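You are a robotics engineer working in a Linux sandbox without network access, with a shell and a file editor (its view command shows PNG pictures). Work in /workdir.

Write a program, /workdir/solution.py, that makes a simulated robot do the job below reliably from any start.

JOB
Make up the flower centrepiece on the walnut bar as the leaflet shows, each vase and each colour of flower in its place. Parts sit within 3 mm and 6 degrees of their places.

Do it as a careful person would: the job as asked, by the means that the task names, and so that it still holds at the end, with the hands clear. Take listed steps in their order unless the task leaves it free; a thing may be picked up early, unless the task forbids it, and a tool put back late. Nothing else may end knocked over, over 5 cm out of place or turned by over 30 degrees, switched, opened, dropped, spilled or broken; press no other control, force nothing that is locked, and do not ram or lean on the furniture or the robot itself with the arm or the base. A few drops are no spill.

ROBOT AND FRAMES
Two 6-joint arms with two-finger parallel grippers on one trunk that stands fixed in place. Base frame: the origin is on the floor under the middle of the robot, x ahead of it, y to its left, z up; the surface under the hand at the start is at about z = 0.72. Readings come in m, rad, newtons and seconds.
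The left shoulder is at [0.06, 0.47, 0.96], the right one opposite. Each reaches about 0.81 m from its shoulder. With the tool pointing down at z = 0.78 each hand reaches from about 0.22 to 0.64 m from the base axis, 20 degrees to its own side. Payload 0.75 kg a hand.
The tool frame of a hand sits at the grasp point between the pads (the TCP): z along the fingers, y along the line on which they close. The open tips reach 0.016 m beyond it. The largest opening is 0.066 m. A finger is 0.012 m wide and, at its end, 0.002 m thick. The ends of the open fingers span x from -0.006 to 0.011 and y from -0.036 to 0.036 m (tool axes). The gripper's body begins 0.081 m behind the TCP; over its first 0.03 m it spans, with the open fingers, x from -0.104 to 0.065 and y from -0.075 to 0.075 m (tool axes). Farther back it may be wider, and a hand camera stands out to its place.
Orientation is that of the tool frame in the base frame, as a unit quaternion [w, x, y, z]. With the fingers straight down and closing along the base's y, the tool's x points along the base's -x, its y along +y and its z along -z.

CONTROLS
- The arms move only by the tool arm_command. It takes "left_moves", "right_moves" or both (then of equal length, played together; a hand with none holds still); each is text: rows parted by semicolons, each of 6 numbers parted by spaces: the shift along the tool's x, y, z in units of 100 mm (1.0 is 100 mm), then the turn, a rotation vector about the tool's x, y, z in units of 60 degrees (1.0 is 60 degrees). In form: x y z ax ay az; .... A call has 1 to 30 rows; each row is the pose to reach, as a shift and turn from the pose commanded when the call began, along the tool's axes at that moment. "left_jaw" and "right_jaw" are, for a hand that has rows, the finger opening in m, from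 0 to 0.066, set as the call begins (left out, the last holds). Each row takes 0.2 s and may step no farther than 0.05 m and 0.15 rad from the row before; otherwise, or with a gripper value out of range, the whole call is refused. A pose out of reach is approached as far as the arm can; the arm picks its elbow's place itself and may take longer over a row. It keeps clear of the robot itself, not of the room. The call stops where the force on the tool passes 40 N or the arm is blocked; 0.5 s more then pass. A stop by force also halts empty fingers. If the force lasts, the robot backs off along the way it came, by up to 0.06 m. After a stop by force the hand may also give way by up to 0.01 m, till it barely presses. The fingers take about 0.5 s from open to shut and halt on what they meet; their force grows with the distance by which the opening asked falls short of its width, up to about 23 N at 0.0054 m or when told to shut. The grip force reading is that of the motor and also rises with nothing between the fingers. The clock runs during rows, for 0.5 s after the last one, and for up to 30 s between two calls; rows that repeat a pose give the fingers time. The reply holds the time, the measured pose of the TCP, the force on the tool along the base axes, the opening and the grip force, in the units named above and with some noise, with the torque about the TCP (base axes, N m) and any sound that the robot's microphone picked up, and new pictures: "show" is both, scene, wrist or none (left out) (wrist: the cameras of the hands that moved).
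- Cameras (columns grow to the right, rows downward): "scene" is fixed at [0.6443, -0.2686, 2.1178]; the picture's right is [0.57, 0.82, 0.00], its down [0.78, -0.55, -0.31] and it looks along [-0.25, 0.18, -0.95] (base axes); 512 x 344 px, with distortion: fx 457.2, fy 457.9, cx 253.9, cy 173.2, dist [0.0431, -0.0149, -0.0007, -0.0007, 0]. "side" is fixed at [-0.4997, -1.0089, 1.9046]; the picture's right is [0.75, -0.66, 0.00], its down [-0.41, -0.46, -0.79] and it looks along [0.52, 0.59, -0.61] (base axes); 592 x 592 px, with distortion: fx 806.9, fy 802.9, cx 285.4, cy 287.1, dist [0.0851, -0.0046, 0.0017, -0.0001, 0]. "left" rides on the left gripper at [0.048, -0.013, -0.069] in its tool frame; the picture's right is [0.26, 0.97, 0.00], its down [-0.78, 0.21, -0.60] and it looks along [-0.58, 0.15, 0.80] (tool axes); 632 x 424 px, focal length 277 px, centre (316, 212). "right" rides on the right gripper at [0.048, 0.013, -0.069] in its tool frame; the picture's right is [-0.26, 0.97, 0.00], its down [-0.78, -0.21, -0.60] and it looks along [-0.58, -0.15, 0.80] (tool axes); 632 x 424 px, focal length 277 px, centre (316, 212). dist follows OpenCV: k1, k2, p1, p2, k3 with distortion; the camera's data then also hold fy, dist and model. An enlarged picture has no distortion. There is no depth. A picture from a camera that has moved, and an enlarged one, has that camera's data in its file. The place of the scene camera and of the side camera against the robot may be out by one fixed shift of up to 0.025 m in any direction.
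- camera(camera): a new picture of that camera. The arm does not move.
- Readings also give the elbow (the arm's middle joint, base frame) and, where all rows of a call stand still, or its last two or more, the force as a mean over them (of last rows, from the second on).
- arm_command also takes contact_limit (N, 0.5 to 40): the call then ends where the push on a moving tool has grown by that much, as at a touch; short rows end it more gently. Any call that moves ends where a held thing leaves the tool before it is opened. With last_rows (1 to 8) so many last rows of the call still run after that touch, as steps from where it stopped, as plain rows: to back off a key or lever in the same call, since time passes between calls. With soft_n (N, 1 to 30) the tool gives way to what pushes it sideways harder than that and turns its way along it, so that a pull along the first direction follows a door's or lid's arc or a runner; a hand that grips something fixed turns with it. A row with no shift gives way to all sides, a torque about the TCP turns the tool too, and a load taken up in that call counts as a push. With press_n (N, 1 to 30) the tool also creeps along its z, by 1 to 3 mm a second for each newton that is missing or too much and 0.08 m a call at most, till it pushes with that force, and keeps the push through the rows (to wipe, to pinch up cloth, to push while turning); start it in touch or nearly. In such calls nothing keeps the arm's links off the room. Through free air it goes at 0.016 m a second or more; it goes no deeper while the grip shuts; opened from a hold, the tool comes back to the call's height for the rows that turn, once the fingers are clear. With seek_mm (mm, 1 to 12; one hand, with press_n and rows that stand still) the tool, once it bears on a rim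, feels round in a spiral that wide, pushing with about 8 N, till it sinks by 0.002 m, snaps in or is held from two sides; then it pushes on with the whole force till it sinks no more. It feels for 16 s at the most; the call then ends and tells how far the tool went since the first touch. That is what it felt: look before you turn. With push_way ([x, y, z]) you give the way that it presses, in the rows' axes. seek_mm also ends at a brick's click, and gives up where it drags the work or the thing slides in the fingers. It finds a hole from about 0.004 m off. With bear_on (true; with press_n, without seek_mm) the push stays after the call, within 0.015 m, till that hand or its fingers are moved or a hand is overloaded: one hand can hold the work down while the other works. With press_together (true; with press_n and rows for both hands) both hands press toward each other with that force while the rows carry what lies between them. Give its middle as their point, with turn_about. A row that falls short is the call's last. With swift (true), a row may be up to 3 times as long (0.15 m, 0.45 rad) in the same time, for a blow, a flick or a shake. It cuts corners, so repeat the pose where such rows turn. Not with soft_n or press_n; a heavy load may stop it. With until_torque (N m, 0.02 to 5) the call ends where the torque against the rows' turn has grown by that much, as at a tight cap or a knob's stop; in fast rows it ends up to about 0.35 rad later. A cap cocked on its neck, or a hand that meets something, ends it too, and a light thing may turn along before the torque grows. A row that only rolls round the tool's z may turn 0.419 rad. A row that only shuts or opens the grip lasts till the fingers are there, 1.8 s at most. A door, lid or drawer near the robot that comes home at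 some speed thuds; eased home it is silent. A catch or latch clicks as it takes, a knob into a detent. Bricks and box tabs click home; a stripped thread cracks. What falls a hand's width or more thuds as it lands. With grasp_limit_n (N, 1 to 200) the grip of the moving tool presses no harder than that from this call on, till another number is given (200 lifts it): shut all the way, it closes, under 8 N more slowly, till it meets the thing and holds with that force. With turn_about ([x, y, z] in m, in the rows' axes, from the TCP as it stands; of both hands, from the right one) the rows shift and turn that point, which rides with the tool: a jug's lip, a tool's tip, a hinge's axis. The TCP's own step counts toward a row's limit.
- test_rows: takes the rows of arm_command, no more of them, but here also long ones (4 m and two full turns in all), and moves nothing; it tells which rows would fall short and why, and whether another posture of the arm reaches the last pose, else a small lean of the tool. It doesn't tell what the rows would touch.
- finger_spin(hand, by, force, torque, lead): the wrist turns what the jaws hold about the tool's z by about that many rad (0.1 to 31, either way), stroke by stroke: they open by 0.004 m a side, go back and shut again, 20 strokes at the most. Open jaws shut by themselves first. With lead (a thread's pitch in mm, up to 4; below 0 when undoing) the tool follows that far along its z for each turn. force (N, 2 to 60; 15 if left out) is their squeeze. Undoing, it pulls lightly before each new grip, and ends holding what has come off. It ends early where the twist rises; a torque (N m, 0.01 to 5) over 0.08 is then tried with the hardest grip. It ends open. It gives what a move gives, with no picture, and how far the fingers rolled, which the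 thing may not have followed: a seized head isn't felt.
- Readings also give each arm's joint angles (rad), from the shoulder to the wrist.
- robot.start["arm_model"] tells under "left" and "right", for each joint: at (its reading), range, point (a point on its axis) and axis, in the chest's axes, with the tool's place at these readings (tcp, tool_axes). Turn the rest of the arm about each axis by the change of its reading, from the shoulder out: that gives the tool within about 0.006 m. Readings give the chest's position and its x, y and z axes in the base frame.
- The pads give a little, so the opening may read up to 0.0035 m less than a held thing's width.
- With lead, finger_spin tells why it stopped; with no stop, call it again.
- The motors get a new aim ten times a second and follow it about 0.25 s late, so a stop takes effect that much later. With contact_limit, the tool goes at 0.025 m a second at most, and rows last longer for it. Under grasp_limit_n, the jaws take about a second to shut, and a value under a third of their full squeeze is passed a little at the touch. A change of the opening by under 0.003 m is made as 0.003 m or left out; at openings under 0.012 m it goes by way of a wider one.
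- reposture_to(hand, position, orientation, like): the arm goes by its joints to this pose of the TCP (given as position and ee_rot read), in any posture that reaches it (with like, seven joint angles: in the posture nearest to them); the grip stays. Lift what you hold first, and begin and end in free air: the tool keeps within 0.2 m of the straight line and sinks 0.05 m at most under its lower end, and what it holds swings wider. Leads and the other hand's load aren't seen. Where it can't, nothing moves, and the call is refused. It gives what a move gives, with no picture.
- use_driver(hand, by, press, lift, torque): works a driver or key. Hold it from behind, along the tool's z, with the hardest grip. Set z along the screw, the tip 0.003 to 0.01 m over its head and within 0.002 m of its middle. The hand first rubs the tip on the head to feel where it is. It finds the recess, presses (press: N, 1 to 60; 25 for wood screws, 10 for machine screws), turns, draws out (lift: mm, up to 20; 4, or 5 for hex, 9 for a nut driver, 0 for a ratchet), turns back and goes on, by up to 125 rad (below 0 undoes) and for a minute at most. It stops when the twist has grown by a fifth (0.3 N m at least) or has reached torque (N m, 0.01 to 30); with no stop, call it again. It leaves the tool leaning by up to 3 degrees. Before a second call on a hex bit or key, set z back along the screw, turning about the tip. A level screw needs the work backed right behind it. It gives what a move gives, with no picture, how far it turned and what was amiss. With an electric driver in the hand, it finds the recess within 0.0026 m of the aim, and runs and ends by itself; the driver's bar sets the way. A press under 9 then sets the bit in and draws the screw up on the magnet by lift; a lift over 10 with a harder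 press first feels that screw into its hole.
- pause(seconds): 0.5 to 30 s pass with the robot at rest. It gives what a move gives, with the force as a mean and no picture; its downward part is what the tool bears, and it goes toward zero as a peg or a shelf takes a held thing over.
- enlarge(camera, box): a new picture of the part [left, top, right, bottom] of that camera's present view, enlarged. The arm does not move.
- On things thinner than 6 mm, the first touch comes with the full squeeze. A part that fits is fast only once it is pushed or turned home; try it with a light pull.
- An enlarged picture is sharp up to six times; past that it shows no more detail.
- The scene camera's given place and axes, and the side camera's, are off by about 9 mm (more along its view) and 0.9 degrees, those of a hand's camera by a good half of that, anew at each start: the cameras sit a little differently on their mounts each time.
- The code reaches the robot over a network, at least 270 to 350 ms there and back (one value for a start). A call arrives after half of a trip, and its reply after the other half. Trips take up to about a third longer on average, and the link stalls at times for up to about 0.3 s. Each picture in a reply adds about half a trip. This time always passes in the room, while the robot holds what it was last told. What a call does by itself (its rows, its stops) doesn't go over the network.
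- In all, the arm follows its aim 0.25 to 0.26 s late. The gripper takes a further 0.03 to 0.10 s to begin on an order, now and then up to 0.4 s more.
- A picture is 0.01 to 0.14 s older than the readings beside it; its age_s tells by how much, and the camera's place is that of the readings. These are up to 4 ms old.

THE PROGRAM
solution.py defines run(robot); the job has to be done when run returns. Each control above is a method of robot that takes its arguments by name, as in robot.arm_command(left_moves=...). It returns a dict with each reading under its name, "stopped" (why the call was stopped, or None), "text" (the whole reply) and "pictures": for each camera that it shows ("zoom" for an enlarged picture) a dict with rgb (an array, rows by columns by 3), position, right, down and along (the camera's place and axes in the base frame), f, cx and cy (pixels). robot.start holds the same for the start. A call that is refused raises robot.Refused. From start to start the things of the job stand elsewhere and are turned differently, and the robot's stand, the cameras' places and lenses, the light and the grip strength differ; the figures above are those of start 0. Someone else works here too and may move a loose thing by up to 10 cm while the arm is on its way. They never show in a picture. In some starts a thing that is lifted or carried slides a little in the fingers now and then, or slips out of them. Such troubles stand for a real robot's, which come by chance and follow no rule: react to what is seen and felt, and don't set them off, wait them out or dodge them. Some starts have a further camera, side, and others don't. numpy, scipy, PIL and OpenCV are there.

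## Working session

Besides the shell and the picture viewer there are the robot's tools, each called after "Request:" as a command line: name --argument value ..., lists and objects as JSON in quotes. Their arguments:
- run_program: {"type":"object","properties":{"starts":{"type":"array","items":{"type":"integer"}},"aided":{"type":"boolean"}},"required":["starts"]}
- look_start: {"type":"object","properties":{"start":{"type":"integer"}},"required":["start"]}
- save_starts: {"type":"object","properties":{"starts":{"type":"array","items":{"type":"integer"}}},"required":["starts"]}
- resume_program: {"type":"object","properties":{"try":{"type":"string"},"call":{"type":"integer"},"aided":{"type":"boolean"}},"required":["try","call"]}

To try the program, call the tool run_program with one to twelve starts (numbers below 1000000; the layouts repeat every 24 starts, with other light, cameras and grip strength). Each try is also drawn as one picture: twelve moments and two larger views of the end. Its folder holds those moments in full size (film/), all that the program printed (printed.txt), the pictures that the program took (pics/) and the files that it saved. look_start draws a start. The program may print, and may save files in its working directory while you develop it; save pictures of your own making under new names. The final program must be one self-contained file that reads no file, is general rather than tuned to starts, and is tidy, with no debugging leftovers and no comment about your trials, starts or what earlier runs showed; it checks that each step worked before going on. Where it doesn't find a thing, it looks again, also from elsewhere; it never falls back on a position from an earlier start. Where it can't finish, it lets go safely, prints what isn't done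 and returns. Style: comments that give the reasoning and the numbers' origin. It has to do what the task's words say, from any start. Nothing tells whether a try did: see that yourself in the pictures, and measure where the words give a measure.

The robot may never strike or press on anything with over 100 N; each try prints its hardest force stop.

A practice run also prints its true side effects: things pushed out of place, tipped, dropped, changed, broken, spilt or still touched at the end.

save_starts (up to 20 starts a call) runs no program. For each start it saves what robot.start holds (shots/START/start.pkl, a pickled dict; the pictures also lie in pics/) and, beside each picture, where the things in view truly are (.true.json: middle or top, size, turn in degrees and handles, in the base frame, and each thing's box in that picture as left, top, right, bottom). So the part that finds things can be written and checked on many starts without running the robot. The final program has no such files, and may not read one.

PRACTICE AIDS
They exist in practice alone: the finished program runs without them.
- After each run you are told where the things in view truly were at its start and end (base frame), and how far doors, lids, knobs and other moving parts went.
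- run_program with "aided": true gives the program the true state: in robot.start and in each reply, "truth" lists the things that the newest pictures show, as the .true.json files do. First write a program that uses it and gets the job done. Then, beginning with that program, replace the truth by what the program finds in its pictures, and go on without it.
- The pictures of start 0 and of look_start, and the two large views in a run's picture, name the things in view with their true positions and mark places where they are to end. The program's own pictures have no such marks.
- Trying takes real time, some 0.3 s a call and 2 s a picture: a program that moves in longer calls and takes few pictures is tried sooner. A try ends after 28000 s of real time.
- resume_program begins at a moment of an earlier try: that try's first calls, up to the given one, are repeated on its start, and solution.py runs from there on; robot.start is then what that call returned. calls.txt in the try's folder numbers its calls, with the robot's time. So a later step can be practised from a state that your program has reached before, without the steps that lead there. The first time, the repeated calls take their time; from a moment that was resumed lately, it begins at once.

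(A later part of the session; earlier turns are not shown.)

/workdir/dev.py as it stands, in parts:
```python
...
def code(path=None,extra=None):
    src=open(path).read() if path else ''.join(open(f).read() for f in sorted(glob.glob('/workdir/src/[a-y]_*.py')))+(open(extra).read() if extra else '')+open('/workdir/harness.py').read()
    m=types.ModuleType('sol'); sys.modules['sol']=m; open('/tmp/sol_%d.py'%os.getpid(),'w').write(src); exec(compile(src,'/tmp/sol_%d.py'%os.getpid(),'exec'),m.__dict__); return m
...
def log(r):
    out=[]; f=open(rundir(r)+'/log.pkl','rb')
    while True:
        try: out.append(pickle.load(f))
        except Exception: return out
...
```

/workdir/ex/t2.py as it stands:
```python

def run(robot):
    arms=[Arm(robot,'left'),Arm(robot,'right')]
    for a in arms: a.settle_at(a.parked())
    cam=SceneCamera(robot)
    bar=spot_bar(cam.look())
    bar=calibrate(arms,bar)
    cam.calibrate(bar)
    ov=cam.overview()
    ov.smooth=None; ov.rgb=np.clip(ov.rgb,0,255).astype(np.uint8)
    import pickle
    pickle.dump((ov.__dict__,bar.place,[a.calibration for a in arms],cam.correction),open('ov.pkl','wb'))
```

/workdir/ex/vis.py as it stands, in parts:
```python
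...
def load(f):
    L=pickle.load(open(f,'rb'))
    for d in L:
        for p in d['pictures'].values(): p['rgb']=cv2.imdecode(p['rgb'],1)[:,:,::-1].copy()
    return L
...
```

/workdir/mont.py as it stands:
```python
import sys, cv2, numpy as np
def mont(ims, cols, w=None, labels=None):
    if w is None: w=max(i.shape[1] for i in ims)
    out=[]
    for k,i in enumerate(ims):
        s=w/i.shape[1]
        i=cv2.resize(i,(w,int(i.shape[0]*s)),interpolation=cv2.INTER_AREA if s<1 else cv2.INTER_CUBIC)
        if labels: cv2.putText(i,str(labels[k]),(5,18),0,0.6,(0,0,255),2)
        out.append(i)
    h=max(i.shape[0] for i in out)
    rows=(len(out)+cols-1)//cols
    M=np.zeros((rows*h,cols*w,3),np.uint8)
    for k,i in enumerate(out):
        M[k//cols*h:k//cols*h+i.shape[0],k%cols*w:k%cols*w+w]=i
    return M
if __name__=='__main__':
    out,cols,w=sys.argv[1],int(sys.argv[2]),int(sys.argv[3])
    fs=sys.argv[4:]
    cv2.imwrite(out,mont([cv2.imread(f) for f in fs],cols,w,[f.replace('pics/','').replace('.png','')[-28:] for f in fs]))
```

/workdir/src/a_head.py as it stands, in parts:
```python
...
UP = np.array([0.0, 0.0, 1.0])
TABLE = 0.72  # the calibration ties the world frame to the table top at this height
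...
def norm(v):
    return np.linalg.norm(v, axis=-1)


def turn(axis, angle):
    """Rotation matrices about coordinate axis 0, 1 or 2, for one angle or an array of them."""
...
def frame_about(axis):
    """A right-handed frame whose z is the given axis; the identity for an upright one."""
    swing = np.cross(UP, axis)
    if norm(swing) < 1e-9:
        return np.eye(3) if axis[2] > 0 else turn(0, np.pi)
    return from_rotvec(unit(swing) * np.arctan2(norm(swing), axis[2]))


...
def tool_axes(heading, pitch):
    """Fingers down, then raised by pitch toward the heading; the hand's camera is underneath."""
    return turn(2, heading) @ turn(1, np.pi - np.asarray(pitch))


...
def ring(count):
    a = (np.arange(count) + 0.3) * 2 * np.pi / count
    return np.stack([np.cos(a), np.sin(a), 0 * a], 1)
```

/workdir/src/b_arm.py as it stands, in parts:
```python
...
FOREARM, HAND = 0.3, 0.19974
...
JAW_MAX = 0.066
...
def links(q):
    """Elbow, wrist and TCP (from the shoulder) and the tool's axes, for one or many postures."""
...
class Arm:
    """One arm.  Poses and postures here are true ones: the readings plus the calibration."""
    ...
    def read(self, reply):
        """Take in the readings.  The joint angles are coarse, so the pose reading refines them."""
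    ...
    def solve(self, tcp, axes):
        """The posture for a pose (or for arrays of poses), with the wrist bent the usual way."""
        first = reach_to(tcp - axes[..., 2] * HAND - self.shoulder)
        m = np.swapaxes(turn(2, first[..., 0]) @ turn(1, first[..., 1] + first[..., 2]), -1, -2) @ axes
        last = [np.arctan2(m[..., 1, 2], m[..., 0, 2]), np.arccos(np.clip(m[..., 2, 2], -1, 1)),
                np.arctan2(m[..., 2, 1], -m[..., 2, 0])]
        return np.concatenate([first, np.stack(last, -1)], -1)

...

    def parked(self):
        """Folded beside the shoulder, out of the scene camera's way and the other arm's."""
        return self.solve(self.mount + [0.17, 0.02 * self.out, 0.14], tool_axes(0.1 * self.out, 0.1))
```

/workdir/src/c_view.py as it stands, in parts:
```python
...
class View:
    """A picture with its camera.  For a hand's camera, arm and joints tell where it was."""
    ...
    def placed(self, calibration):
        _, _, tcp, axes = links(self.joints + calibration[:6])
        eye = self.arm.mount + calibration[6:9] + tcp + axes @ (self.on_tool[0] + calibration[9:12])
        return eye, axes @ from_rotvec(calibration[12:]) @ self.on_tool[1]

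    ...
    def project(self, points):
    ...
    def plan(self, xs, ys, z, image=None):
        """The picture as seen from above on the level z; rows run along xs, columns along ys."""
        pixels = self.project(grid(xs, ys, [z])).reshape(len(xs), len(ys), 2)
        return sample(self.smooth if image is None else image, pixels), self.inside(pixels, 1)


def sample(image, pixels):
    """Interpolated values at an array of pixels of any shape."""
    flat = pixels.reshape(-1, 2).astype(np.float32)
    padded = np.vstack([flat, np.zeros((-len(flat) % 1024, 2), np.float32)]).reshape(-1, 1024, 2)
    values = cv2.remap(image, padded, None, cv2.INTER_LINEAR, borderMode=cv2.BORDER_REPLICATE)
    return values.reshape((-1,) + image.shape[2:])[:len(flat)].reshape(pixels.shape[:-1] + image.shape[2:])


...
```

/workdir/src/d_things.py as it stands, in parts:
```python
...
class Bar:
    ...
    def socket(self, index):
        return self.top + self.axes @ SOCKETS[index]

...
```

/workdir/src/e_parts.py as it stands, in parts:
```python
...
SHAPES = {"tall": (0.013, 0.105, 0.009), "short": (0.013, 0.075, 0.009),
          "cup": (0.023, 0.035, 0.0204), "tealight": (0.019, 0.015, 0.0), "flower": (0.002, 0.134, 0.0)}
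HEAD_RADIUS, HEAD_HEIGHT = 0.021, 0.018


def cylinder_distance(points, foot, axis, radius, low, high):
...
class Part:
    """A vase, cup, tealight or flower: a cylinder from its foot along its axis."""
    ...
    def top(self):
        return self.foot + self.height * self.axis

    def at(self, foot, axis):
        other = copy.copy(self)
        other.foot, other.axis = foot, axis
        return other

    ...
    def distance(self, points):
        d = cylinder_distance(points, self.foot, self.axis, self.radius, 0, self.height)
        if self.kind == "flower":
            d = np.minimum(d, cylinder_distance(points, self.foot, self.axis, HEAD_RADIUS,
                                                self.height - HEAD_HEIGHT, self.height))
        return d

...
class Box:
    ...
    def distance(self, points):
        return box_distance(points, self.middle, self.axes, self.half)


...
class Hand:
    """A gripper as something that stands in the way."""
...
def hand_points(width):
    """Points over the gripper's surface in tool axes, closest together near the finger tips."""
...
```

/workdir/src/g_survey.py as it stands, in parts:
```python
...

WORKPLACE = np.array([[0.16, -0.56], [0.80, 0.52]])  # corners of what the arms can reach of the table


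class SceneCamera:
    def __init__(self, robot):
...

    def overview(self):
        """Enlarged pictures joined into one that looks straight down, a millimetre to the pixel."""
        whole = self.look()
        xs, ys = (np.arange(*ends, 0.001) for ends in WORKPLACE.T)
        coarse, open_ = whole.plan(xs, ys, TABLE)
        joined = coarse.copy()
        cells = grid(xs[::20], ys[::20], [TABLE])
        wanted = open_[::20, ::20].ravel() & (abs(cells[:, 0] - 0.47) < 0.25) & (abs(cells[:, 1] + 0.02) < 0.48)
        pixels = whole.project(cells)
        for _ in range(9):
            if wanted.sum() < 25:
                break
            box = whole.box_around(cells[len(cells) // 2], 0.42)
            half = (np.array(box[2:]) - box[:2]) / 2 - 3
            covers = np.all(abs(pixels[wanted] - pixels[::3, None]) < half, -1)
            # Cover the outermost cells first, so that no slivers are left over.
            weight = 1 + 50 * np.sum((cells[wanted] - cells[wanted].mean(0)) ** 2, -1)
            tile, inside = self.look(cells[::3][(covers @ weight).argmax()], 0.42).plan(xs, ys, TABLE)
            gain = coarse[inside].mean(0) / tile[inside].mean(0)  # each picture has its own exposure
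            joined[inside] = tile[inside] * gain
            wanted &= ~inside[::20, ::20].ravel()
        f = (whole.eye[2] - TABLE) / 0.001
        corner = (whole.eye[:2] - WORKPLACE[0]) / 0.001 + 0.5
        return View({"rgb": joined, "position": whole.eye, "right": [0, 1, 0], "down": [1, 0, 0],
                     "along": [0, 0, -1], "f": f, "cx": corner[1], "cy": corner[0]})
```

```bash
cd /workdir && python3 - <<'E'
s=open('/workdir/src/g_survey.py').read()
s=s.replace('''WORKPLACE = np.array([[0.16, -0.56], [0.80, 0.52]])  # corners of what the arms can reach of the table


''','''def workplace(bar, step):
    """The xs and ys of the table round the bar: as far as the arms reach, and a margin."""
    return bar.top[0] + np.arange(-0.37, 0.33, step), bar.top[1] + np.arange(-0.62, 0.62, step)


''')
s=s.replace('def overview(self):','def overview(self, bar):').replace('''        xs, ys = (np.arange(*ends, 0.001) for ends in WORKPLACE.T)
''','''        xs, ys = workplace(bar, 0.001)
''').replace('''        wanted = open_[::20, ::20].ravel() & (abs(cells[:, 0] - 0.47) < 0.25) & (abs(cells[:, 1] + 0.02) < 0.48)
''','''        wanted = open_[::20, ::20].ravel() & (np.sum(((cells - bar.top)[:, :2] / [0.29, 0.56]) ** 4, 1) < 1)
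''').replace("corner = (whole.eye[:2] - WORKPLACE[0]) / 0.001 + 0.5","corner = (whole.eye[:2] - [xs[0], ys[0]]) / 0.001 + 0.5")
s+='''

def colours(view):
    """Lightness, greenness and blueness of each pixel as logarithms, less those of the table."""
    r, g, b = np.moveaxis(np.log(view.smooth + 8), -1, 0)
    image = np.dstack([g, g - r, b - r])
    wood = image[::4, ::4].reshape(-1, 3)
    wood = wood[(wood[:, 2] < -0.25) & (wood[:, 1] < 0) & (wood[:, 0] > np.median(wood[:, 0]) - 0.3)]
    return image - np.median(wood, 0)


def round_things(view, xs, ys, z, radii):
    """Where the picture has rings of these radii on the level z: (score, centre), best first."""
    picture, inside = view.plan(xs, ys, z, np.log(view.smooth + 20))
    gx, gy = (cv2.Sobel(picture, cv2.CV_32F, *order) / 8 for order in ((0, 1), (1, 0)))
    size = np.sum(gx ** 2 + gy ** 2, -1) + 0.02 ** 2
    # Doubling the edges' angle makes it the same for light on dark and for dark on light.
    doubled = np.sum(gx ** 2 - gy ** 2, -1) / size, np.sum(2 * gx * gy, -1) / size
    x, y = np.mgrid[-27:28, -27:28] * (xs[1] - xs[0])
    band = sum(np.exp(-0.5 * ((np.hypot(x, y) - r) / 0.0006) ** 2) / r for r in radii)
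    angle = 2 * np.arctan2(y, x)
    score = sum(cv2.filter2D(image * inside, -1, band * wave / band.sum())
                for image, wave in zip(doubled, (np.cos(angle), np.sin(angle))))
    peaks = np.argwhere((score == cv2.dilate(score, np.ones((15, 15)))) & (score > 0.3))
    return sorted(((score[i, j], np.array([xs[i], ys[j], z])) for i, j in peaks), key=lambda p: -p[0])


def colour_round(view, image, centre, radii):
    points = np.vstack([centre + r * ring(24) for r in radii])
    return np.median(sample(image, view.project(points)), 0)
'''
open('/workdir/src/g_survey.py','w').write(s)
E
cat > ex/s1.py <<'E'
import sys; sys.path.insert(0,'/workdir')
import dev,numpy as np,pickle,glob,cv2,time
S=dev.code(extra='/workdir/ex/t2.py')
for f in sorted(glob.glob('/workdir/runs/011*/ov.pkl'))[int(sys.argv[1]):int(sys.argv[2])]:
    d,b,_,_=pickle.load(open(f,'rb')); v=S.View.__new__(S.View); v.__dict__=d; v.smooth=cv2.GaussianBlur(v.rgb.astype(np.float32),(0,0),.7)
    bar=S.Bar(*b); xs,ys=S.workplace(bar,.001); im=S.colours(v); print(f)
    for name,z,radii,cr in (('vase',.81,(.009,.0128),[(.003,),(.011,)]),('cup',.755,(.0228,),[(.01,),(.0215,)]),('tea',.735,(.019,),[(.01,),(.0215,)]),('flo',.862,(.0062,),[(.003,),(.011,.014)])):
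        t=time.time(); P=S.round_things(v,xs,ys,z,radii)
        for s,c in P[:9]:
            if bar.distance(c*[1,1,0]+[0,0,.74])>0: print(name,'%.2f'%s,c[:2].round(2),*[S.colour_round(v,im,c,r).round(2) for r in cr])
print(time.time()-t)
E
python3 ex/s1.py 2 4
```

```text
/workdir/runs/011_start10/ov.pkl
vase 0.99 [0.38 0.29] [-0.67  0.13  0.27] [0.55 0.25 0.69]
vase 0.98 [0.44 0.27] [-0.59  0.13  0.29] [0.54 0.24 0.64]
vase 0.97 [0.59 0.37] [-0.44  0.14  0.37] [0.51 0.21 0.59]
vase 0.95 [0.4  0.21] [-0.91  2.11  2.55] [0.19 0.6  1.01]
vase 0.95 [0.46 0.32] [-0.76  2.37  2.83] [0.19 0.66 1.04]
vase 0.94 [0.54 0.31] [-0.74  2.34  2.77] [0.13 0.75 1.13]
vase 0.93 [0.5  0.23] [-0.76  2.39  2.82] [0.14 0.69 1.06]
cup 0.98 [ 0.31 -0.08] [0.58 0.26 0.63] [0.48 0.21 0.41]
cup 0.97 [ 0.27 -0.  ] [0.58 0.26 0.69] [0.49 0.22 0.48]
cup 0.95 [ 0.26 -0.16] [0.58 0.26 0.37] [0.38 0.17 0.22]
cup 0.84 [0.27 0.26] [0.58 0.26 0.65] [-0.06  0.03  0.14]
cup 0.79 [0.27 0.08] [0.56 0.25 0.61] [-0.07  0.04  0.17]
cup 0.79 [0.27 0.18] [0.57 0.26 0.63] [-0.02  0.04  0.19]
tea 0.98 [0.28 0.19] [0.57 0.26 0.62] [-0.05  0.05  0.22]
tea 0.98 [0.28 0.27] [0.58 0.26 0.65] [-0.02  0.05  0.18]
tea 0.97 [0.28 0.08] [0.56 0.24 0.61] [0.02 0.05 0.22]
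tea 0.89 [ 0.31 -0.08] [0.58 0.26 0.64] [0.23 0.13 0.16]
tea 0.88 [ 0.27 -0.01] [0.58 0.26 0.69] [0.43 0.2  0.42]
tea 0.84 [ 0.26 -0.16] [0.58 0.26 0.4 ] [0.24 0.07 0.02]
tea 0.68 [ 0.57 -0.37] [-0.9   1.24  0.49] [-0.52  1.07  0.66]
flo 0.98 [ 0.38 -0.32] [-0.08  0.26 -1.04] [0.28 0.19 0.57]
flo 0.97 [ 0.55 -0.4 ] [-0.12  0.26 -1.  ] [0.26 0.19 0.55]
flo 0.96 [ 0.38 -0.38] [-0.01  0.17 -1.33] [-2.41 -2.01 -0.87]
flo 0.96 [0.42 0.26] [-0.79  0.11  0.18] [0.28 0.16 0.48]
flo 0.96 [ 0.55 -0.35] [-0.04  0.18 -1.32] [-2.31 -1.92 -0.82]
flo 0.95 [0.38 0.2 ] [-0.94  2.13  2.57] [0.07 0.45 0.76]
flo 0.95 [ 0.49 -0.4 ] [-0.07  0.19 -1.21] [-2.33 -1.98 -0.83]
flo 0.95 [0.44 0.31] [-0.83  2.34  2.8 ] [0.1  0.55 0.88]
flo 0.94 [0.48 0.22] [-0.83  2.31  2.74] [0.1  0.63 0.94]
/workdir/runs/011_start17/ov.pkl
vase 0.96 [0.56 0.24] [-0.43  0.13  0.34] [0.39 0.16 0.44]
vase 0.96 [0.54 0.4 ] [-0.43  0.13  0.35] [0.4  0.15 0.43]
vase 0.95 [0.37 0.23] [-0.97  2.16  2.49] [0.22 0.46 0.76]
vase 0.95 [0.44 0.26] [-0.54  0.12  0.32] [0.41 0.16 0.44]
vase 0.94 [0.49 0.23] [-0.85  2.19  2.53] [0.1  0.59 0.88]
vase 0.94 [0.4  0.37] [-0.85  2.23  2.58] [0.19 0.52 0.81]
vase 0.93 [0.45 0.3 ] [-0.88  2.21  2.56] [0.16 0.57 0.87]
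cup 0.97 [ 0.29 -0.2 ] [0.29 0.11 0.29] [0.19 0.1  0.19]
cup 0.97 [0.38 0.  ] [0.42 0.12 0.32] [0.31 0.11 0.24]
cup 0.97 [ 0.29 -0.04] [0.32 0.14 0.36] [0.26 0.11 0.27]
cup 0.79 [0.35 0.31] [0.44 0.17 0.45] [-0.02  0.03  0.09]
cup 0.75 [0.29 0.2 ] [0.43 0.16 0.44] [0.03 0.04 0.16]
cup 0.72 [0.29 0.03] [0.42 0.16 0.43] [-0.03  0.04  0.17]
tea 0.98 [0.36 0.32] [0.44 0.17 0.45] [-0.03  0.03  0.1 ]
tea 0.98 [0.29 0.04] [0.43 0.16 0.43] [-0.03  0.04  0.16]
tea 0.97 [0.3  0.21] [0.43 0.16 0.44] [0.01 0.04 0.14]
tea 0.85 [0.38 0.  ] [0.42 0.12 0.32] [0.2  0.08 0.15]
tea 0.83 [ 0.29 -0.2 ] [0.29 0.12 0.29] [0.07 0.05 0.03]
tea 0.72 [ 0.29 -0.04] [0.32 0.14 0.36] [0.24 0.11 0.27]
tea 0.64 [ 0.56 -0.42] [-0.96  1.17  0.72] [-0.62  0.96  0.69]
flo 0.98 [ 0.52 -0.44] [-0.18  0.23 -0.86] [0.19 0.17 0.44]
flo 0.97 [0.36 0.21] [-0.96  2.15  2.49] [0.14 0.3  0.53]
flo 0.97 [ 0.4 -0.3] [-0.04  0.23 -0.88] [0.3  0.17 0.44]
flo 0.97 [0.39 0.35] [-0.93  2.2   2.56] [0.1  0.46 0.72]
flo 0.96 [ 0.37 -0.35] [-0.05  0.15 -1.3 ] [-2.07 -1.76 -0.74]
flo 0.95 [0.44 0.28] [-0.87  2.2   2.55] [0.12 0.4  0.65]
flo 0.95 [0.47 0.22] [-0.87  2.19  2.52] [0.04 0.42 0.67]
flo 0.95 [0.43 0.24] [-0.62  0.12  0.29] [0.25 0.13 0.37]
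flo 0.95 [0.52 0.38] [-0.55  0.13  0.32] [0.24 0.13 0.37]
0.17844271659851074
```

```bash
cd /workdir && cat >> src/g_survey.py <<'E'


def on_level(view, point, z):
    """The point on the level z that lies behind or before this one in the picture."""
    return view.eye + (point - view.eye) * (z - view.eye[2]) / (point[2] - view.eye[2])


def spot_parts(view, bar):
    """All upright parts in the picture, by the rings on their tops and by their colours."""
    xs, ys = workplace(bar, 0.001)
    image = colours(view)
    found = []
    for score, centre in round_things(view, xs, ys, TABLE + 0.09, (0.009, 0.0128)):
        mouth, rim = (colour_round(view, image, centre, [r]) for r in (0.003, 0.011))
        if score > 0.6 and rim[0] - mouth[0] > 0.35 and rim[2] > 0.1:
            found.append((score + 1, "short" if mouth[1] > 1.1 else "tall", None, centre))
    for score, centre in round_things(view, xs, ys, BLOCK_FLOOR + 0.132, (0.0062,)):
        heart, petals = (colour_round(view, image, centre, r) for r in ([0.003], [0.011, 0.014]))
        colour = "red" if petals[1] < -0.9 else "white" if petals[2] > 0 else "yellow"
        if score > 0.6 and heart[2] < -0.4 and -0.2 < heart[1] < 0.7 and (colour != "yellow" or petals[2] < -0.4):
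            found.append((score + 1, "flower", colour, centre))
    # A cup's inner ring passes for a tealight and the other way round, but with a lower score.
    for kind in ("cup", "tealight"):
        radius, height, _ = SHAPES[kind]
        for score, centre in round_things(view, xs, ys, TABLE + height, (radius - 0.0002,)):
            light, green, blue = colour_round(view, image, centre, [0.006, 0.012])
            if score > 0.62 and abs(green) < 0.5 and (light > 0 or kind == "cup") and bar.distance(centre) > 0.012:
                found.append((score, kind, None, centre))
    parts = []
    for score, kind, colour, centre in sorted(found, key=lambda f: -f[0]):
        floor = BLOCK_FLOOR if kind == "flower" else TABLE
        height = SHAPES[kind][1]
        part = Part(kind, on_level(view, centre, floor + height) - height * UP, colour=colour)
        if all(norm(on_level(view, other.top, centre[2]) - centre) > 0.018 for other in parts):
            parts.append(part)
    return parts


def spot_block(view, bar):
    """The green block that holds the flowers, as a box round all that is green."""
    xs, ys = workplace(bar, 0.002)
    picture, inside = view.plan(xs, ys, BLOCK_TOP, colours(view))
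    green = (picture[..., 1] > 0.6) & (picture[..., 2] < 0.9 * picture[..., 1]) & inside
    green = cv2.morphologyEx(green.astype(np.uint8), cv2.MORPH_OPEN, np.ones((4, 4)))
    green = cv2.morphologyEx(green, cv2.MORPH_CLOSE, np.ones((21, 21)))
    count, labels, stats, _ = cv2.connectedComponentsWithStats(green)
    if count < 2 or stats[1:, cv2.CC_STAT_AREA].max() < 1500:
        return None
    cells = np.argwhere(labels == 1 + stats[1:, cv2.CC_STAT_AREA].argmax())
    middle, size, angle = cv2.minAreaRect(cells.astype(np.float32))
    return Box([xs[0] + 0.002 * middle[0], ys[0] + 0.002 * middle[1], (TABLE + BLOCK_TOP) / 2],
               turn(2, np.radians(angle)), [0.001 * size[0], 0.001 * size[1], (BLOCK_TOP - TABLE) / 2])


def spot_leaflet(view, bar):
    """The leaflet behind the bar, by its lower edge: 0.505 wide, 0.205 high, leaning by 31 degrees."""
    xs, ys = bar.top[0] + np.arange(-0.1, 0.33, 0.002), workplace(bar, 0.002)[1]
    picture, _ = view.plan(xs, ys, TABLE, colours(view))
    paper = ((picture[..., 2] > 0.15) & (abs(picture[..., 1]) < 0.4)).astype(np.float32)
    step = np.roll(paper, -2, 0) - np.maximum(np.roll(paper, 2, 0), np.roll(paper, 8, 0))
    best = (0.4, None)
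    for yaw in np.radians(np.arange(-30, 30.1, 0.5)):
        kernel = np.zeros((255, 255), np.float32)
        np.add.at(kernel, tuple(np.round(127 + np.arange(-126, 127)[:, None] * turn(2, yaw)[:2, 1]).astype(int).T), 1 / 253)
        # Of two edges that are as good, the nearer one is the leaflet and the other the sill.
        score = cv2.filter2D(step, -1, kernel, borderType=cv2.BORDER_CONSTANT) - 0.001 * np.arange(len(xs))[:, None]
        row, column = np.unravel_index(score.argmax(), score.shape)
        if score.max() > best[0]:
            axes = turn(2, yaw) @ turn(1, np.radians(31))
            best = (score.max(), Box([xs[row], ys[column], TABLE] + axes @ [0.03, 0, 0.1025], axes, [0.03, 0.258, 0.105]))
    return best[1]
E
python3 - <<'E'
s=open('/workdir/src/e_parts.py').read()
s=s.replace("HEAD_RADIUS, HEAD_HEIGHT = 0.021, 0.018\n","HEAD_RADIUS, HEAD_HEIGHT = 0.021, 0.018\nBLOCK_TOP, BLOCK_FLOOR = TABLE + 0.040, TABLE + 0.008  # the flowers' block and the bottom of its holes\n")
open('/workdir/src/e_parts.py','w').write(s)
E
cat > ex/s2.py <<'E'
import sys; sys.path.insert(0,'/workdir')
import dev,numpy as np,pickle,glob,cv2,time,json,collections
S=dev.code(extra='/workdir/ex/t2.py'); ims=[]
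for f in sorted(glob.glob('/workdir/runs/%s*/ov.pkl'%sys.argv[1])):
    d,b,_,_=pickle.load(open(f,'rb')); v=S.View.__new__(S.View); v.__dict__=d; v.smooth=cv2.GaussianBlur(v.rgb.astype(np.float32),(0,0),.7)
    bar=S.Bar(*b); t=time.time(); P=S.spot_parts(v,bar); B=S.spot_block(v,bar); Lf=S.spot_leaflet(v,bar)
    n=int(f.split('start')[1].split('/')[0])%24
    T=json.load(open(f'/workdir/shots/{n}/pics/000_scene.true.json'))['things']; tb=[t for t in T if 'bar' in t['name']][0]
    R=S.turn(2,b[2]-np.radians(tb['yaw'])); C=np.array([bar.top+R@(np.array(t['centre'])-tb['centre']) for t in T])
    err=[round(1000*np.min(S.norm(C[:,:2]-p.foot[:2]))) for p in P if p.kind in('tall','short','flower')]
    print(n,dict(collections.Counter(p.colour or p.kind for p in P)),err,B and B.half*2,Lf and (Lf.middle-bar.top).round(3),round(time.time()-t,1))
E
python3 ex/s2.py 011
```

```text
0 {'white': 4, 'tall': 3, 'short': 4, 'red': 3, 'yellow': 2, 'tealight': 3, 'cup': 3} [3, 3, 2, 1, 4, 1, 4, 1, 3, 1, 1, 1, 4, 4, 233, 235] [0.1169 0.229  0.04  ] [0.211 0.063 0.042] 1.8
1 {'white': 1, 'tall': 2, 'short': 4, 'red': 1, 'yellow': 2, 'tealight': 3, 'cup': 3} [3, 0, 0, 1, 1, 1, 3, 0, 2, 2] [0.1363 0.2417 0.04  ] [ 0.2   -0.09   0.042] 1.6
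10 {'tall': 3, 'white': 3, 'red': 3, 'short': 4, 'yellow': 2, 'cup': 3, 'tealight': 3} [2, 2, 2, 4, 1, 2, 4, 3, 1, 2, 1, 2, 3, 3, 147] [0.127  0.2435 0.04  ] [0.214 0.051 0.042] 1.8
17 {'white': 3, 'red': 3, 'tall': 3, 'short': 4, 'yellow': 2, 'tealight': 3, 'cup': 3} [8, 6, 6, 2, 3, 3, 2, 7, 8, 2, 4, 3, 6, 7, 114] [0.1161 0.2437 0.04  ] [0.186 0.077 0.042] 1.7
4 {'tall': 3, 'white': 3, 'short': 4, 'red': 3, 'yellow': 2, 'tealight': 3, 'cup': 3} [1, 1, 4, 2, 1, 4, 2, 4, 1, 0, 3, 0, 3, 2, 223] [0.1275 0.2292 0.04  ] [0.171 0.009 0.042] 1.8
6 {'tall': 3, 'white': 3, 'red': 3, 'short': 4, 'yellow': 3, 'cup': 3, 'tealight': 3} [2, 1, 3, 1, 2, 3, 2, 2, 1, 3, 1, 1, 2, 3, 107, 187] [0.1191 0.2337 0.04  ] [0.222 0.016 0.042] 1.8
```

```bash
cd /workdir && python3 - <<'E'
s=open('/workdir/src/g_survey.py').read()
s=s.replace('def spot_parts(view, bar):','def spot_parts(view, bar, block):')
s=s.replace('''        if score > 0.6 and heart[2] < -0.4 and -0.2 < heart[1] < 0.7 and (colour != "yellow" or petals[2] < -0.4):
''','''        in_block = block and block.distance(centre - 0.11 * UP) < 0.005
        if score > 0.6 and heart[2] < -0.4 and -0.2 < heart[1] < 0.7 and in_block:
''')
open('/workdir/src/g_survey.py','w').write(s)
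s=open('/workdir/src/b_arm.py').read()
s=s.replace('''    def parked(self):''','''    def raised(self, q, height):
        """Postures from q straight up to that height of the TCP, drawn in where the reach ends."""
        tcp, axes = self.pose(q)
        lifts = np.linspace(0, max(height - tcp[2], 0), int(max(height - tcp[2], 0) / 0.02) + 2)
        wrist = tcp + lifts[:, None] * UP - axes[:, 2] * HAND - self.shoulder
        most = np.sqrt(max(0.598, norm(wrist[0])) ** 2 - wrist[:, 2] ** 2)
        wrist[:, :2] *= np.minimum(most / norm(wrist[:, :2]), 1)[:, None]
        return self.solve(wrist + axes[:, 2] * HAND + self.shoulder, np.broadcast_to(axes, (len(lifts), 3, 3)))

    def parked(self):''')
open('/workdir/src/b_arm.py','w').write(s)
E
cat > src/h_plan.py <<'E'


# ------------------------------------------------------------------------------------ planning

SOCKET_DEPTH = 0.018  # for vases and cups alike
RECESS_DEPTH = 0.007  # of a cup, for its tealight
BORE_DEPTH = 0.055  # of a vase, for its flower
HOVER = 0.006  # the gap left under a part while it is being lined up
BACK_OFF = 0.055  # the fingers come and go along their own axis from this far

# For each kind: the heights over its foot at which it may be taken, how far beyond the TCP that
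# point lies (low parts are taken with the very tips), and the pitches of the hand, in degrees.
# Flowers are taken by the stem from the side; for low parts the camera would touch beyond 45.
GRASPS = {"tall": ((0.088, 0.070), 0.004, (0, 15, 30, 45, 55, 65, 75)),
          "short": ((0.060,), 0.004, (0, 15, 30, 45, 55, 65, 72)),
          "cup": ((0.029,), 0.009, (0, 15, 30, 40, 48)),
          "tealight": ((0.013,), 0.010, (0, 15, 30, 40, 46)),
          "flower": ((0.085, 0.070, 0.055), 0.005, (45, 55, 65, 75))}


class Limb:
    def __init__(self, start, end):
        self.start, self.way = start, end - start

    def distance(self, points):
        share = np.clip((points - self.start) @ self.way / (self.way @ self.way), 0, 1)
        return norm(points - self.start - share[..., None] * self.way) - 0.045


def arm_solids(arm, q=None, width=None):
    q = arm.q if q is None else q
    elbow, wrist, _, _ = links(q)
    return [Hand(*arm.pose(q), arm.width if width is None else width),
            Limb(arm.shoulder, arm.shoulder + elbow), Limb(arm.shoulder + elbow, arm.shoulder + wrist)]


def part_points(part):
    """Points over a part's surface."""
    across = frame_about(part.axis)
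    rings = [(part.radius, h) for h in np.linspace(0, part.height, int(part.height / 0.015) + 2)]
    if part.kind == "flower":
        rings += [(HEAD_RADIUS, part.height), (HEAD_RADIUS, part.height - HEAD_HEIGHT)]
    return np.vstack([part.foot + h * part.axis + r * ring(12) @ across.T for r, h in rings])


def clearance(arm, postures, width, solids, load=None):
    """The least gap in each posture between the solids or the table and the hand, the forearm and
    a load (points in tool axes).  The gripper's body is known less well than its tips."""
    points = hand_points(width)
    doubt = 0.03 * norm(points)
    if load is not None:
        points, doubt = np.vstack([points, load]), np.r_[doubt, np.zeros(len(load))]
    elbow, wrist, tcp, axes = links(postures)
    share = np.linspace(0, 1, 7)[:, None]
    points = arm.shoulder + np.concatenate([tcp[:, None] + points @ np.swapaxes(axes, 1, 2),
                                            wrist[:, None] + share * (elbow - wrist)[:, None]], 1)
    doubt = np.r_[doubt, np.full(7, 0.05)]
    gap = (points[..., 2] - TABLE - doubt).min(1)
    for solid in solids:
        # The whole gripper lies within 0.17 of a point 0.11 behind the TCP.
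        near = solid.distance(arm.shoulder + tcp - 0.11 * axes[..., 2]) < 0.24 + 0.2 * isinstance(solid, (Hand, Limb))
        if near.any():
            gap[near] = np.minimum(gap[near], (solid.distance(points[near]) - doubt).min(1))
    return gap


class Grasp:
    """How an arm holds an upright part; the heading is free at each end, as all parts are round."""

    def __init__(self, arm, kind, height, pitch):
        self.arm, self.height, self.pitch = arm, height, pitch
        self.beyond = GRASPS[kind][1]
        self.opening = min(2 * SHAPES[kind][0] + (0.020 if kind == "flower" else 0.015), JAW_MAX)
        self.release = min(2 * SHAPES[kind][0] + (0.016 if kind == "flower" else 0.009), JAW_MAX)

    def pose(self, foot, heading, axis=UP):
        axes = frame_about(axis) @ tool_axes(heading, self.pitch)
        return foot + self.height * axis - self.beyond * axes[..., 2], axes

    def best_heading(self, part, rise, width, solids, headings=None):
        """The heading for taking or leaving the part where it is, and its merit (below 0: no way).

        The hand must be clear at the part, backed off from it, and with the part raised by rise.
        """
        arm = self.arm
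        if headings is None:
            radial = np.arctan2(*(part.foot - arm.shoulder)[1::-1])
            headings = radial + np.radians(np.arange(-120, 121, 6))
        tcp, axes = self.pose(part.foot, headings, part.axis)
        shifts = [0 * tcp, -0.4 * BACK_OFF * axes[..., 2], -BACK_OFF * axes[..., 2],
                  0 * tcp + 0.5 * rise * UP, 0 * tcp + rise * UP]
        q = np.array([arm.solve(tcp + shift, axes) for shift in shifts])
        room = np.where(abs(q - q[0]).max((0, 2)) < 0.9, arm.room(q).min(0), -1)
        gap = np.where(room > 0, 1.0, -1.0)
        for stage, postures in enumerate(q):
            open_ = gap > 0
            if open_.any():
                around = solids + [part] * (part.kind == "flower" and stage < 3)
                gap[open_] = np.minimum(gap[open_], clearance(arm, postures[open_], width, around))
        merit = np.minimum(gap / 0.007, 1.0) - 0.2 + 0.3 * np.minimum(gap / 0.02, 1.0)
        merit = np.where(merit > 0, merit * (0.6 + 0.4 * np.minimum(room / 0.25, 1)) * (1 - 0.03 * abs(q[0, :, 5])), -1)
        return merit.max(), headings[merit.argmax()]


def grasps_for(arm, kind):
    heights, _, pitches = GRASPS[kind]
    return [Grasp(arm, kind, height, np.radians(pitch)) for height in heights for pitch in pitches]
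E
cat > ex/p1.py <<'E'
import sys; sys.path.insert(0,'/workdir')
import dev,numpy as np,pickle,glob,cv2,time,json,collections
S=dev.code(extra='/workdir/ex/t2.py')
class R: pass
def world(n):
    r=R(); r.start=pickle.load(open(f'/workdir/shots/{n}/start.pkl','rb')); arms=[S.Arm(r,'left'),S.Arm(r,'right')]
    T=json.load(open(f'/workdir/shots/{n}/pics/000_scene.true.json'))['things']; tb=[t for t in T if 'bar' in t['name']][0]
    bar=S.Bar(*tb['centre'][:2],np.radians(tb['yaw'])); P=[]
    for t in T:
        k={'short':'short','tall ':'tall','chrys':'flower','candl':'cup'}.get(t['name'][:5])
        if k: P.append(S.Part(k,[*t['centre'][:2],.728 if k=='flower' else .72]))
    F=np.array([p.foot for p in P if p.kind=='flower']); yaw=np.radians([t['yaw'] for t in T if 'chry' in t['name']][0]); A=S.turn(2,yaw); G=F@A
    block=S.Box(A@((G.min(0)+G.max(0))/2)*[1,1,0]+[0,0,.74],A,[.06,.12,.02])
    return arms,bar,P,block
if __name__=='__main__':
  for n in map(int,sys.argv[1:]):
    arms,bar,P,block=world(n); t=time.time(); placed=[]; out=[]
    def best(part,rise,w,solids):
        o=[]
        for a in arms:
            m=[(g.best_heading(part,rise,getattr(g,w),solids)[0],np.degrees(g.pitch)) for g in S.grasps_for(a,part.kind)]
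            ok=[p for x,p in m if x>.25]; o.append('%s%.1f(%d-%d)'%(a.side[0],max(m)[0],min(ok),max(ok)) if ok else '%s%.1f'%(a.side[0],max(m)[0]) if max(m)[0]>0 else '')
        return ''.join(o) or 'NONE'
    for i in (1,3,5,0,2,4,6):
        p=S.Part('tall' if i%2 else 'short',bar.socket(i)-.018*S.UP); out.append('v%d:'%i+best(p,.03,'release',placed+[bar,block])); placed.append(p)
    V=dict(zip((1,3,5,0,2,4,6),placed))
    for i in (7,8,9):
        p=S.Part('cup',bar.socket(i)-.015*S.UP); out.append('c%d:'%i+best(p,.03,'release',placed+[bar,block])); placed.append(p)
    for i in (1,3,5,0,6,2,4):
        p=S.Part('flower',V[i].top-.035*S.UP); out.append('f%d:'%i+best(p,.045,'release',placed+[bar,block])); placed.append(p.at(p.foot-.02*S.UP,S.UP))
    print(n,bar.place[:2],' '.join(out),round(time.time()-t))
E
sed -i 's/P=S.spot_parts(v,bar); B=S.spot_block(v,bar)/B=S.spot_block(v,bar); P=S.spot_parts(v,bar,B)/' ex/s2.py; python3 ex/p1.py 0 1 7 22
```

```text
0 [ 0.481 -0.035] v1:l1.1(0-75)r1.0(29-75) v3:l1.0(29-75)r1.1(14-75) v5:r1.1(0-75) v0:l1.1(0-72) v2:l0.6(14-65)r0.7(55-65) v4:r0.8(14-65) v6:r1.1(0-72) c7:l0.7(0-48)r0.4(29-48) c8:l0.4(14-48)r0.5(0-48) c9:r0.7(0-48) f1:l0.9(55-75)r0.9(55-75) f3:l0.9(55-75)r0.9(55-75) f5:r0.9(55-75) f0:l0.9(55-75)r0.1 f6:r0.9(55-75) f2:l0.8(55-75)r0.8(55-75) f4:r0.8(55-75) 6
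1 [ 0.604 -0.077] v1:l0.8(45-75) v3:r1.0(29-75) v5:r1.1(14-75) v0:l0.8(45-72) v2:NONE v4:r0.7(55-65) v6:r1.1(14-72) c7:l0.3(29-48) c8:r0.4(29-48) c9:r0.5(0-48) f1:l0.7(55-75)r0.6(55-75) f3:r0.9(55-75) f5:r0.9(55-75) f0:l0.8(55-75) f6:r0.9(55-75) f2:r0.2 f4:r0.9(55-75) 3
7 [ 0.585 -0.029] v1:l0.9(45-75) v3:l0.7(55-75)r1.0(45-75) v5:r1.1(14-75) v0:l0.9(29-72) v2:l0.5(65-65) v4:r0.6(55-65) v6:r1.1(14-65) c7:l0.4(29-48) c8:l0.3(40-48)r0.3(29-48) c9:r0.5(0-48) f1:l0.9(55-75) f3:l0.7(55-75)r0.9(55-75) f5:r0.9(55-75) f0:l0.9(55-75) f6:r0.9(55-75) f2:l0.6(65-75) f4:r0.7(55-75) 3
22 [ 0.635 -0.1  ] v1:NONE v3:r0.9(45-75) v5:r1.1(14-75) v0:NONE v2:NONE v4:r0.7(55-65) v6:r1.1(14-72) c7:NONE c8:r0.4(29-48) c9:r0.5(14-48) f1:r0.4(75-75) f3:r0.9(55-75) f5:r0.9(55-75) f0:l0.6(65-75) f6:r0.9(55-75) f2:r0.1 f4:r0.8(55-75) 2
```

```bash
cd /workdir && cat > ex/p2.py <<'E'
from p1 import *
for n in range(24):
    arms,bar,P,block=world(n)
    D=[[S.norm((bar.socket(i)-a.shoulder)[:2]) for i in range(10)] for a in arms]
    far=max(S.norm((p.foot-arms[0].shoulder)[:2]) for p in P if p.kind in('tall','short'))
    print(n,np.round(np.degrees(bar.place[2])),np.round(np.min(D,0)*100).astype(int),np.argmin(D,0),'farvase',round(far,2))
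E
cd ex && python3 p2.py
```

```text
0 -81.0 [55 59 63 63 60 57 55 56 58 53] [0 0 0 1 1 1 1 0 1 1] farvase 0.56
1 -95.0 [71 73 73 69 66 63 61 69 65 59] [0 0 1 1 1 1 1 0 1 1] farvase 0.75
2 -104.0 [59 61 64 62 57 53 49 57 59 50] [0 0 0 1 1 1 1 0 1 1] farvase 0.5
3 -87.0 [58 62 65 62 59 56 53 58 58 51] [0 0 1 1 1 1 1 0 1 1] farvase 0.57
4 -85.0 [58 61 65 65 62 60 57 57 61 55] [0 0 0 1 1 1 1 0 1 1] farvase 0.56
5 -103.0 [59 61 64 62 57 53 49 56 59 50] [0 0 0 1 1 1 1 0 1 1] farvase 0.56
6 -83.0 [53 57 61 64 61 58 55 54 60 53] [0 0 0 1 1 1 1 0 1 1] farvase 0.53
7 -101.0 [68 70 72 70 66 63 59 65 67 59] [0 0 0 1 1 1 1 0 1 1] farvase 0.71
8 -102.0 [60 63 65 63 59 55 51 58 60 51] [0 0 0 1 1 1 1 0 1 1] farvase 0.56
9 -88.0 [59 62 65 68 68 65 62 57 64 61] [0 0 0 0 1 1 1 0 0 1] farvase 0.59
10 -100.0 [58 60 63 63 59 55 51 56 60 51] [0 0 0 1 1 1 1 0 1 1] farvase 0.54
11 -100.0 [59 62 65 62 58 54 51 57 59 51] [0 0 0 1 1 1 1 0 1 1] farvase 0.56
12 -98.0 [61 64 66 63 59 56 52 59 60 52] [0 0 0 1 1 1 1 0 1 1] farvase 0.56
13 -101.0 [61 63 65 61 57 53 49 59 58 49] [0 0 1 1 1 1 1 0 1 1] farvase 0.53
14 -101.0 [59 62 64 63 59 55 51 57 60 51] [0 0 0 1 1 1 1 0 1 1] farvase 0.54
15 -97.0 [58 60 63 66 64 60 56 55 61 56] [0 0 0 0 1 1 1 0 0 1] farvase 0.56
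16 -79.0 [53 57 61 64 61 59 57 54 60 54] [0 0 0 1 1 1 1 0 1 1] farvase 0.57
17 -86.0 [59 63 66 64 61 58 56 59 60 53] [0 0 0 1 1 1 1 0 1 1] farvase 0.55
18 -76.0 [54 58 63 62 59 57 56 56 57 52] [0 0 0 1 1 1 1 0 1 1] farvase 0.57
19 -97.0 [57 60 63 60 56 52 49 56 57 49] [0 0 0 1 1 1 1 0 1 1] farvase 0.57
20 -93.0 [53 57 60 60 56 53 49 53 57 49] [0 0 0 1 1 1 1 0 1 1] farvase 0.55
21 -76.0 [54 58 63 62 60 58 56 55 58 53] [0 0 0 1 1 1 1 0 1 1] farvase 0.57
22 -101.0 [76 78 74 70 67 64 61 73 67 60] [0 1 1 1 1 1 1 0 1 1] farvase 0.71
23 -90.0 [58 61 64 66 62 59 56 57 62 55] [0 0 0 1 1 1 1 0 1 1] farvase 0.56
```

```bash
cd /workdir/ex && cat > p3.py <<'E'
from p1 import *
n,i=int(sys.argv[1]),int(sys.argv[2]); arms,bar,P,block=world(n)
placed=[S.Part('tall',bar.socket(k)-.018*S.UP) for k in (1,3,5)] if i%2==0 else []
p=S.Part('tall' if i%2 else 'short',bar.socket(i)-.018*S.UP)
for a in arms:
  for pitch in (55,65,72,80):
    g=S.Grasp(a,p.kind,S.GRASPS[p.kind][0][0],np.radians(pitch)); o=[]
    for h in range(-60,61,8):
        t,ax=g.pose(p.foot,bar.place[2]+np.pi/2+np.radians(h)); q=a.solve(t,ax)
        if q[2]>.25: o.append('%d:e%.2f w%.2f g%.0f'%(h,q[2],q[4],1000*S.clearance(a,q[None],g.release,placed+[bar])[0]))
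    print(a.side,pitch,' | '.join(o))
E
python3 p3.py 1 2; python3 p3.py 22 1;python3 p3.py 22 2
```

```text
left 55 -52:e0.28 w0.59 g-9 | -44:e0.49 w0.41 g-12 | -36:e0.54 w0.35 g-11 | -28:e0.50 w0.40 g-9 | -20:e0.30 w0.57 g-3
left 65 -60:e0.37 w0.56 g-6 | -52:e0.62 w0.35 g-9 | -44:e0.72 w0.17 g-13 | -36:e0.75 w0.02 g-13 | -28:e0.72 w0.17 g-6 | -20:e0.63 w0.34 g-3 | -12:e0.39 w0.55 g2
left 72 -60:e0.48 w0.53 g-6 | -52:e0.69 w0.37 g-8 | -44:e0.78 w0.24 g-13 | -36:e0.81 w0.18 g-10 | -28:e0.78 w0.24 g-6 | -20:e0.69 w0.36 g-2 | -12:e0.50 w0.52 g-2
left 80 -60:e0.49 w0.58 g-13 | -52:e0.70 w0.47 g-13 | -44:e0.79 w0.40 g-13 | -36:e0.82 w0.37 g-13 | -28:e0.79 w0.40 g-13 | -20:e0.70 w0.47 g-13 | -12:e0.50 w0.57 g-13
right 55 12:e0.64 w0.67 g-2 | 20:e0.80 w0.49 g-3 | 28:e0.90 w0.33 g-9 | 36:e0.95 w0.19 g-11 | 44:e0.96 w0.14 g-12 | 52:e0.93 w0.24 g-9 | 60:e0.87 w0.39 g-5
right 65 4:e0.50 w0.82 g7 | 12:e0.77 w0.63 g2 | 20:e0.92 w0.47 g-3 | 28:e1.01 w0.32 g-6 | 36:e1.06 w0.20 g-13 | 44:e1.08 w0.16 g-13 | 52:e1.05 w0.24 g-9 | 60:e0.98 w0.37 g-6
right 72 4:e0.54 w0.83 g-2 | 12:e0.81 w0.67 g-2 | 20:e0.96 w0.54 g-2 | 28:e1.05 w0.43 g-6 | 36:e1.10 w0.36 g-10 | 44:e1.11 w0.35 g-13 | 52:e1.09 w0.38 g-8 | 60:e1.02 w0.47 g-6
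right 80 4:e0.52 w0.87 g-13 | 12:e0.80 w0.75 g-13 | 20:e0.96 w0.66 g-13 | 28:e1.05 w0.59 g-13 | 36:e1.11 w0.55 g-13 | 44:e1.12 w0.54 g-13 | 52:e1.09 w0.56 g-13 | 60:e1.02 w0.61 g-13
left 55 
left 65 -36:e0.39 w0.33 g37 | -28:e0.48 w0.21 g37 | -20:e0.45 w0.26 g37
left 72 -44:e0.29 w0.42 g26 | -36:e0.54 w0.21 g26 | -28:e0.60 w0.04 g26 | -20:e0.58 w0.14 g26 | -12:e0.45 w0.32 g26
left 80 -44:e0.39 w0.41 g15 | -36:e0.59 w0.30 g15 | -28:e0.64 w0.23 g15 | -20:e0.62 w0.26 g15 | -12:e0.50 w0.36 g15
right 55 
right 65 36:e0.46 w0.33 g37 | 44:e0.55 w0.18 g37 | 52:e0.55 w0.19 g37 | 60:e0.45 w0.34 g37
right 72 28:e0.34 w0.45 g26 | 36:e0.58 w0.26 g26 | 44:e0.66 w0.10 g26 | 52:e0.66 w0.10 g26 | 60:e0.58 w0.27 g26
right 80 28:e0.41 w0.46 g15 | 36:e0.62 w0.34 g15 | 44:e0.69 w0.27 g15 | 52:e0.69 w0.27 g15 | 60:e0.62 w0.35 g15
left 55 
left 65 
left 72 
left 80 
right 55 20:e0.57 w0.60 g-3 | 28:e0.72 w0.43 g-9 | 36:e0.80 w0.28 g-11 | 44:e0.83 w0.20 g-12 | 52:e0.82 w0.25 g-9 | 60:e0.75 w0.38 g-5
right 65 12:e0.48 w0.72 g2 | 20:e0.73 w0.52 g-3 | 28:e0.87 w0.36 g-6 | 36:e0.94 w0.21 g-13 | 44:e0.97 w0.10 g-13 | 52:e0.95 w0.17 g-9 | 60:e0.89 w0.31 g-6
right 72 12:e0.54 w0.72 g-2 | 20:e0.78 w0.56 g-2 | 28:e0.91 w0.43 g-6 | 36:e0.98 w0.33 g-10 | 44:e1.01 w0.29 g-13 | 52:e0.99 w0.31 g-8 | 60:e0.94 w0.40 g-6
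right 80 12:e0.53 w0.77 g-13 | 20:e0.78 w0.65 g-13 | 28:e0.91 w0.56 g-13 | 36:e0.99 w0.51 g-13 | 44:e1.02 w0.48 g-13 | 52:e1.00 w0.49 g-13 | 60:e0.94 w0.54 g-13
```

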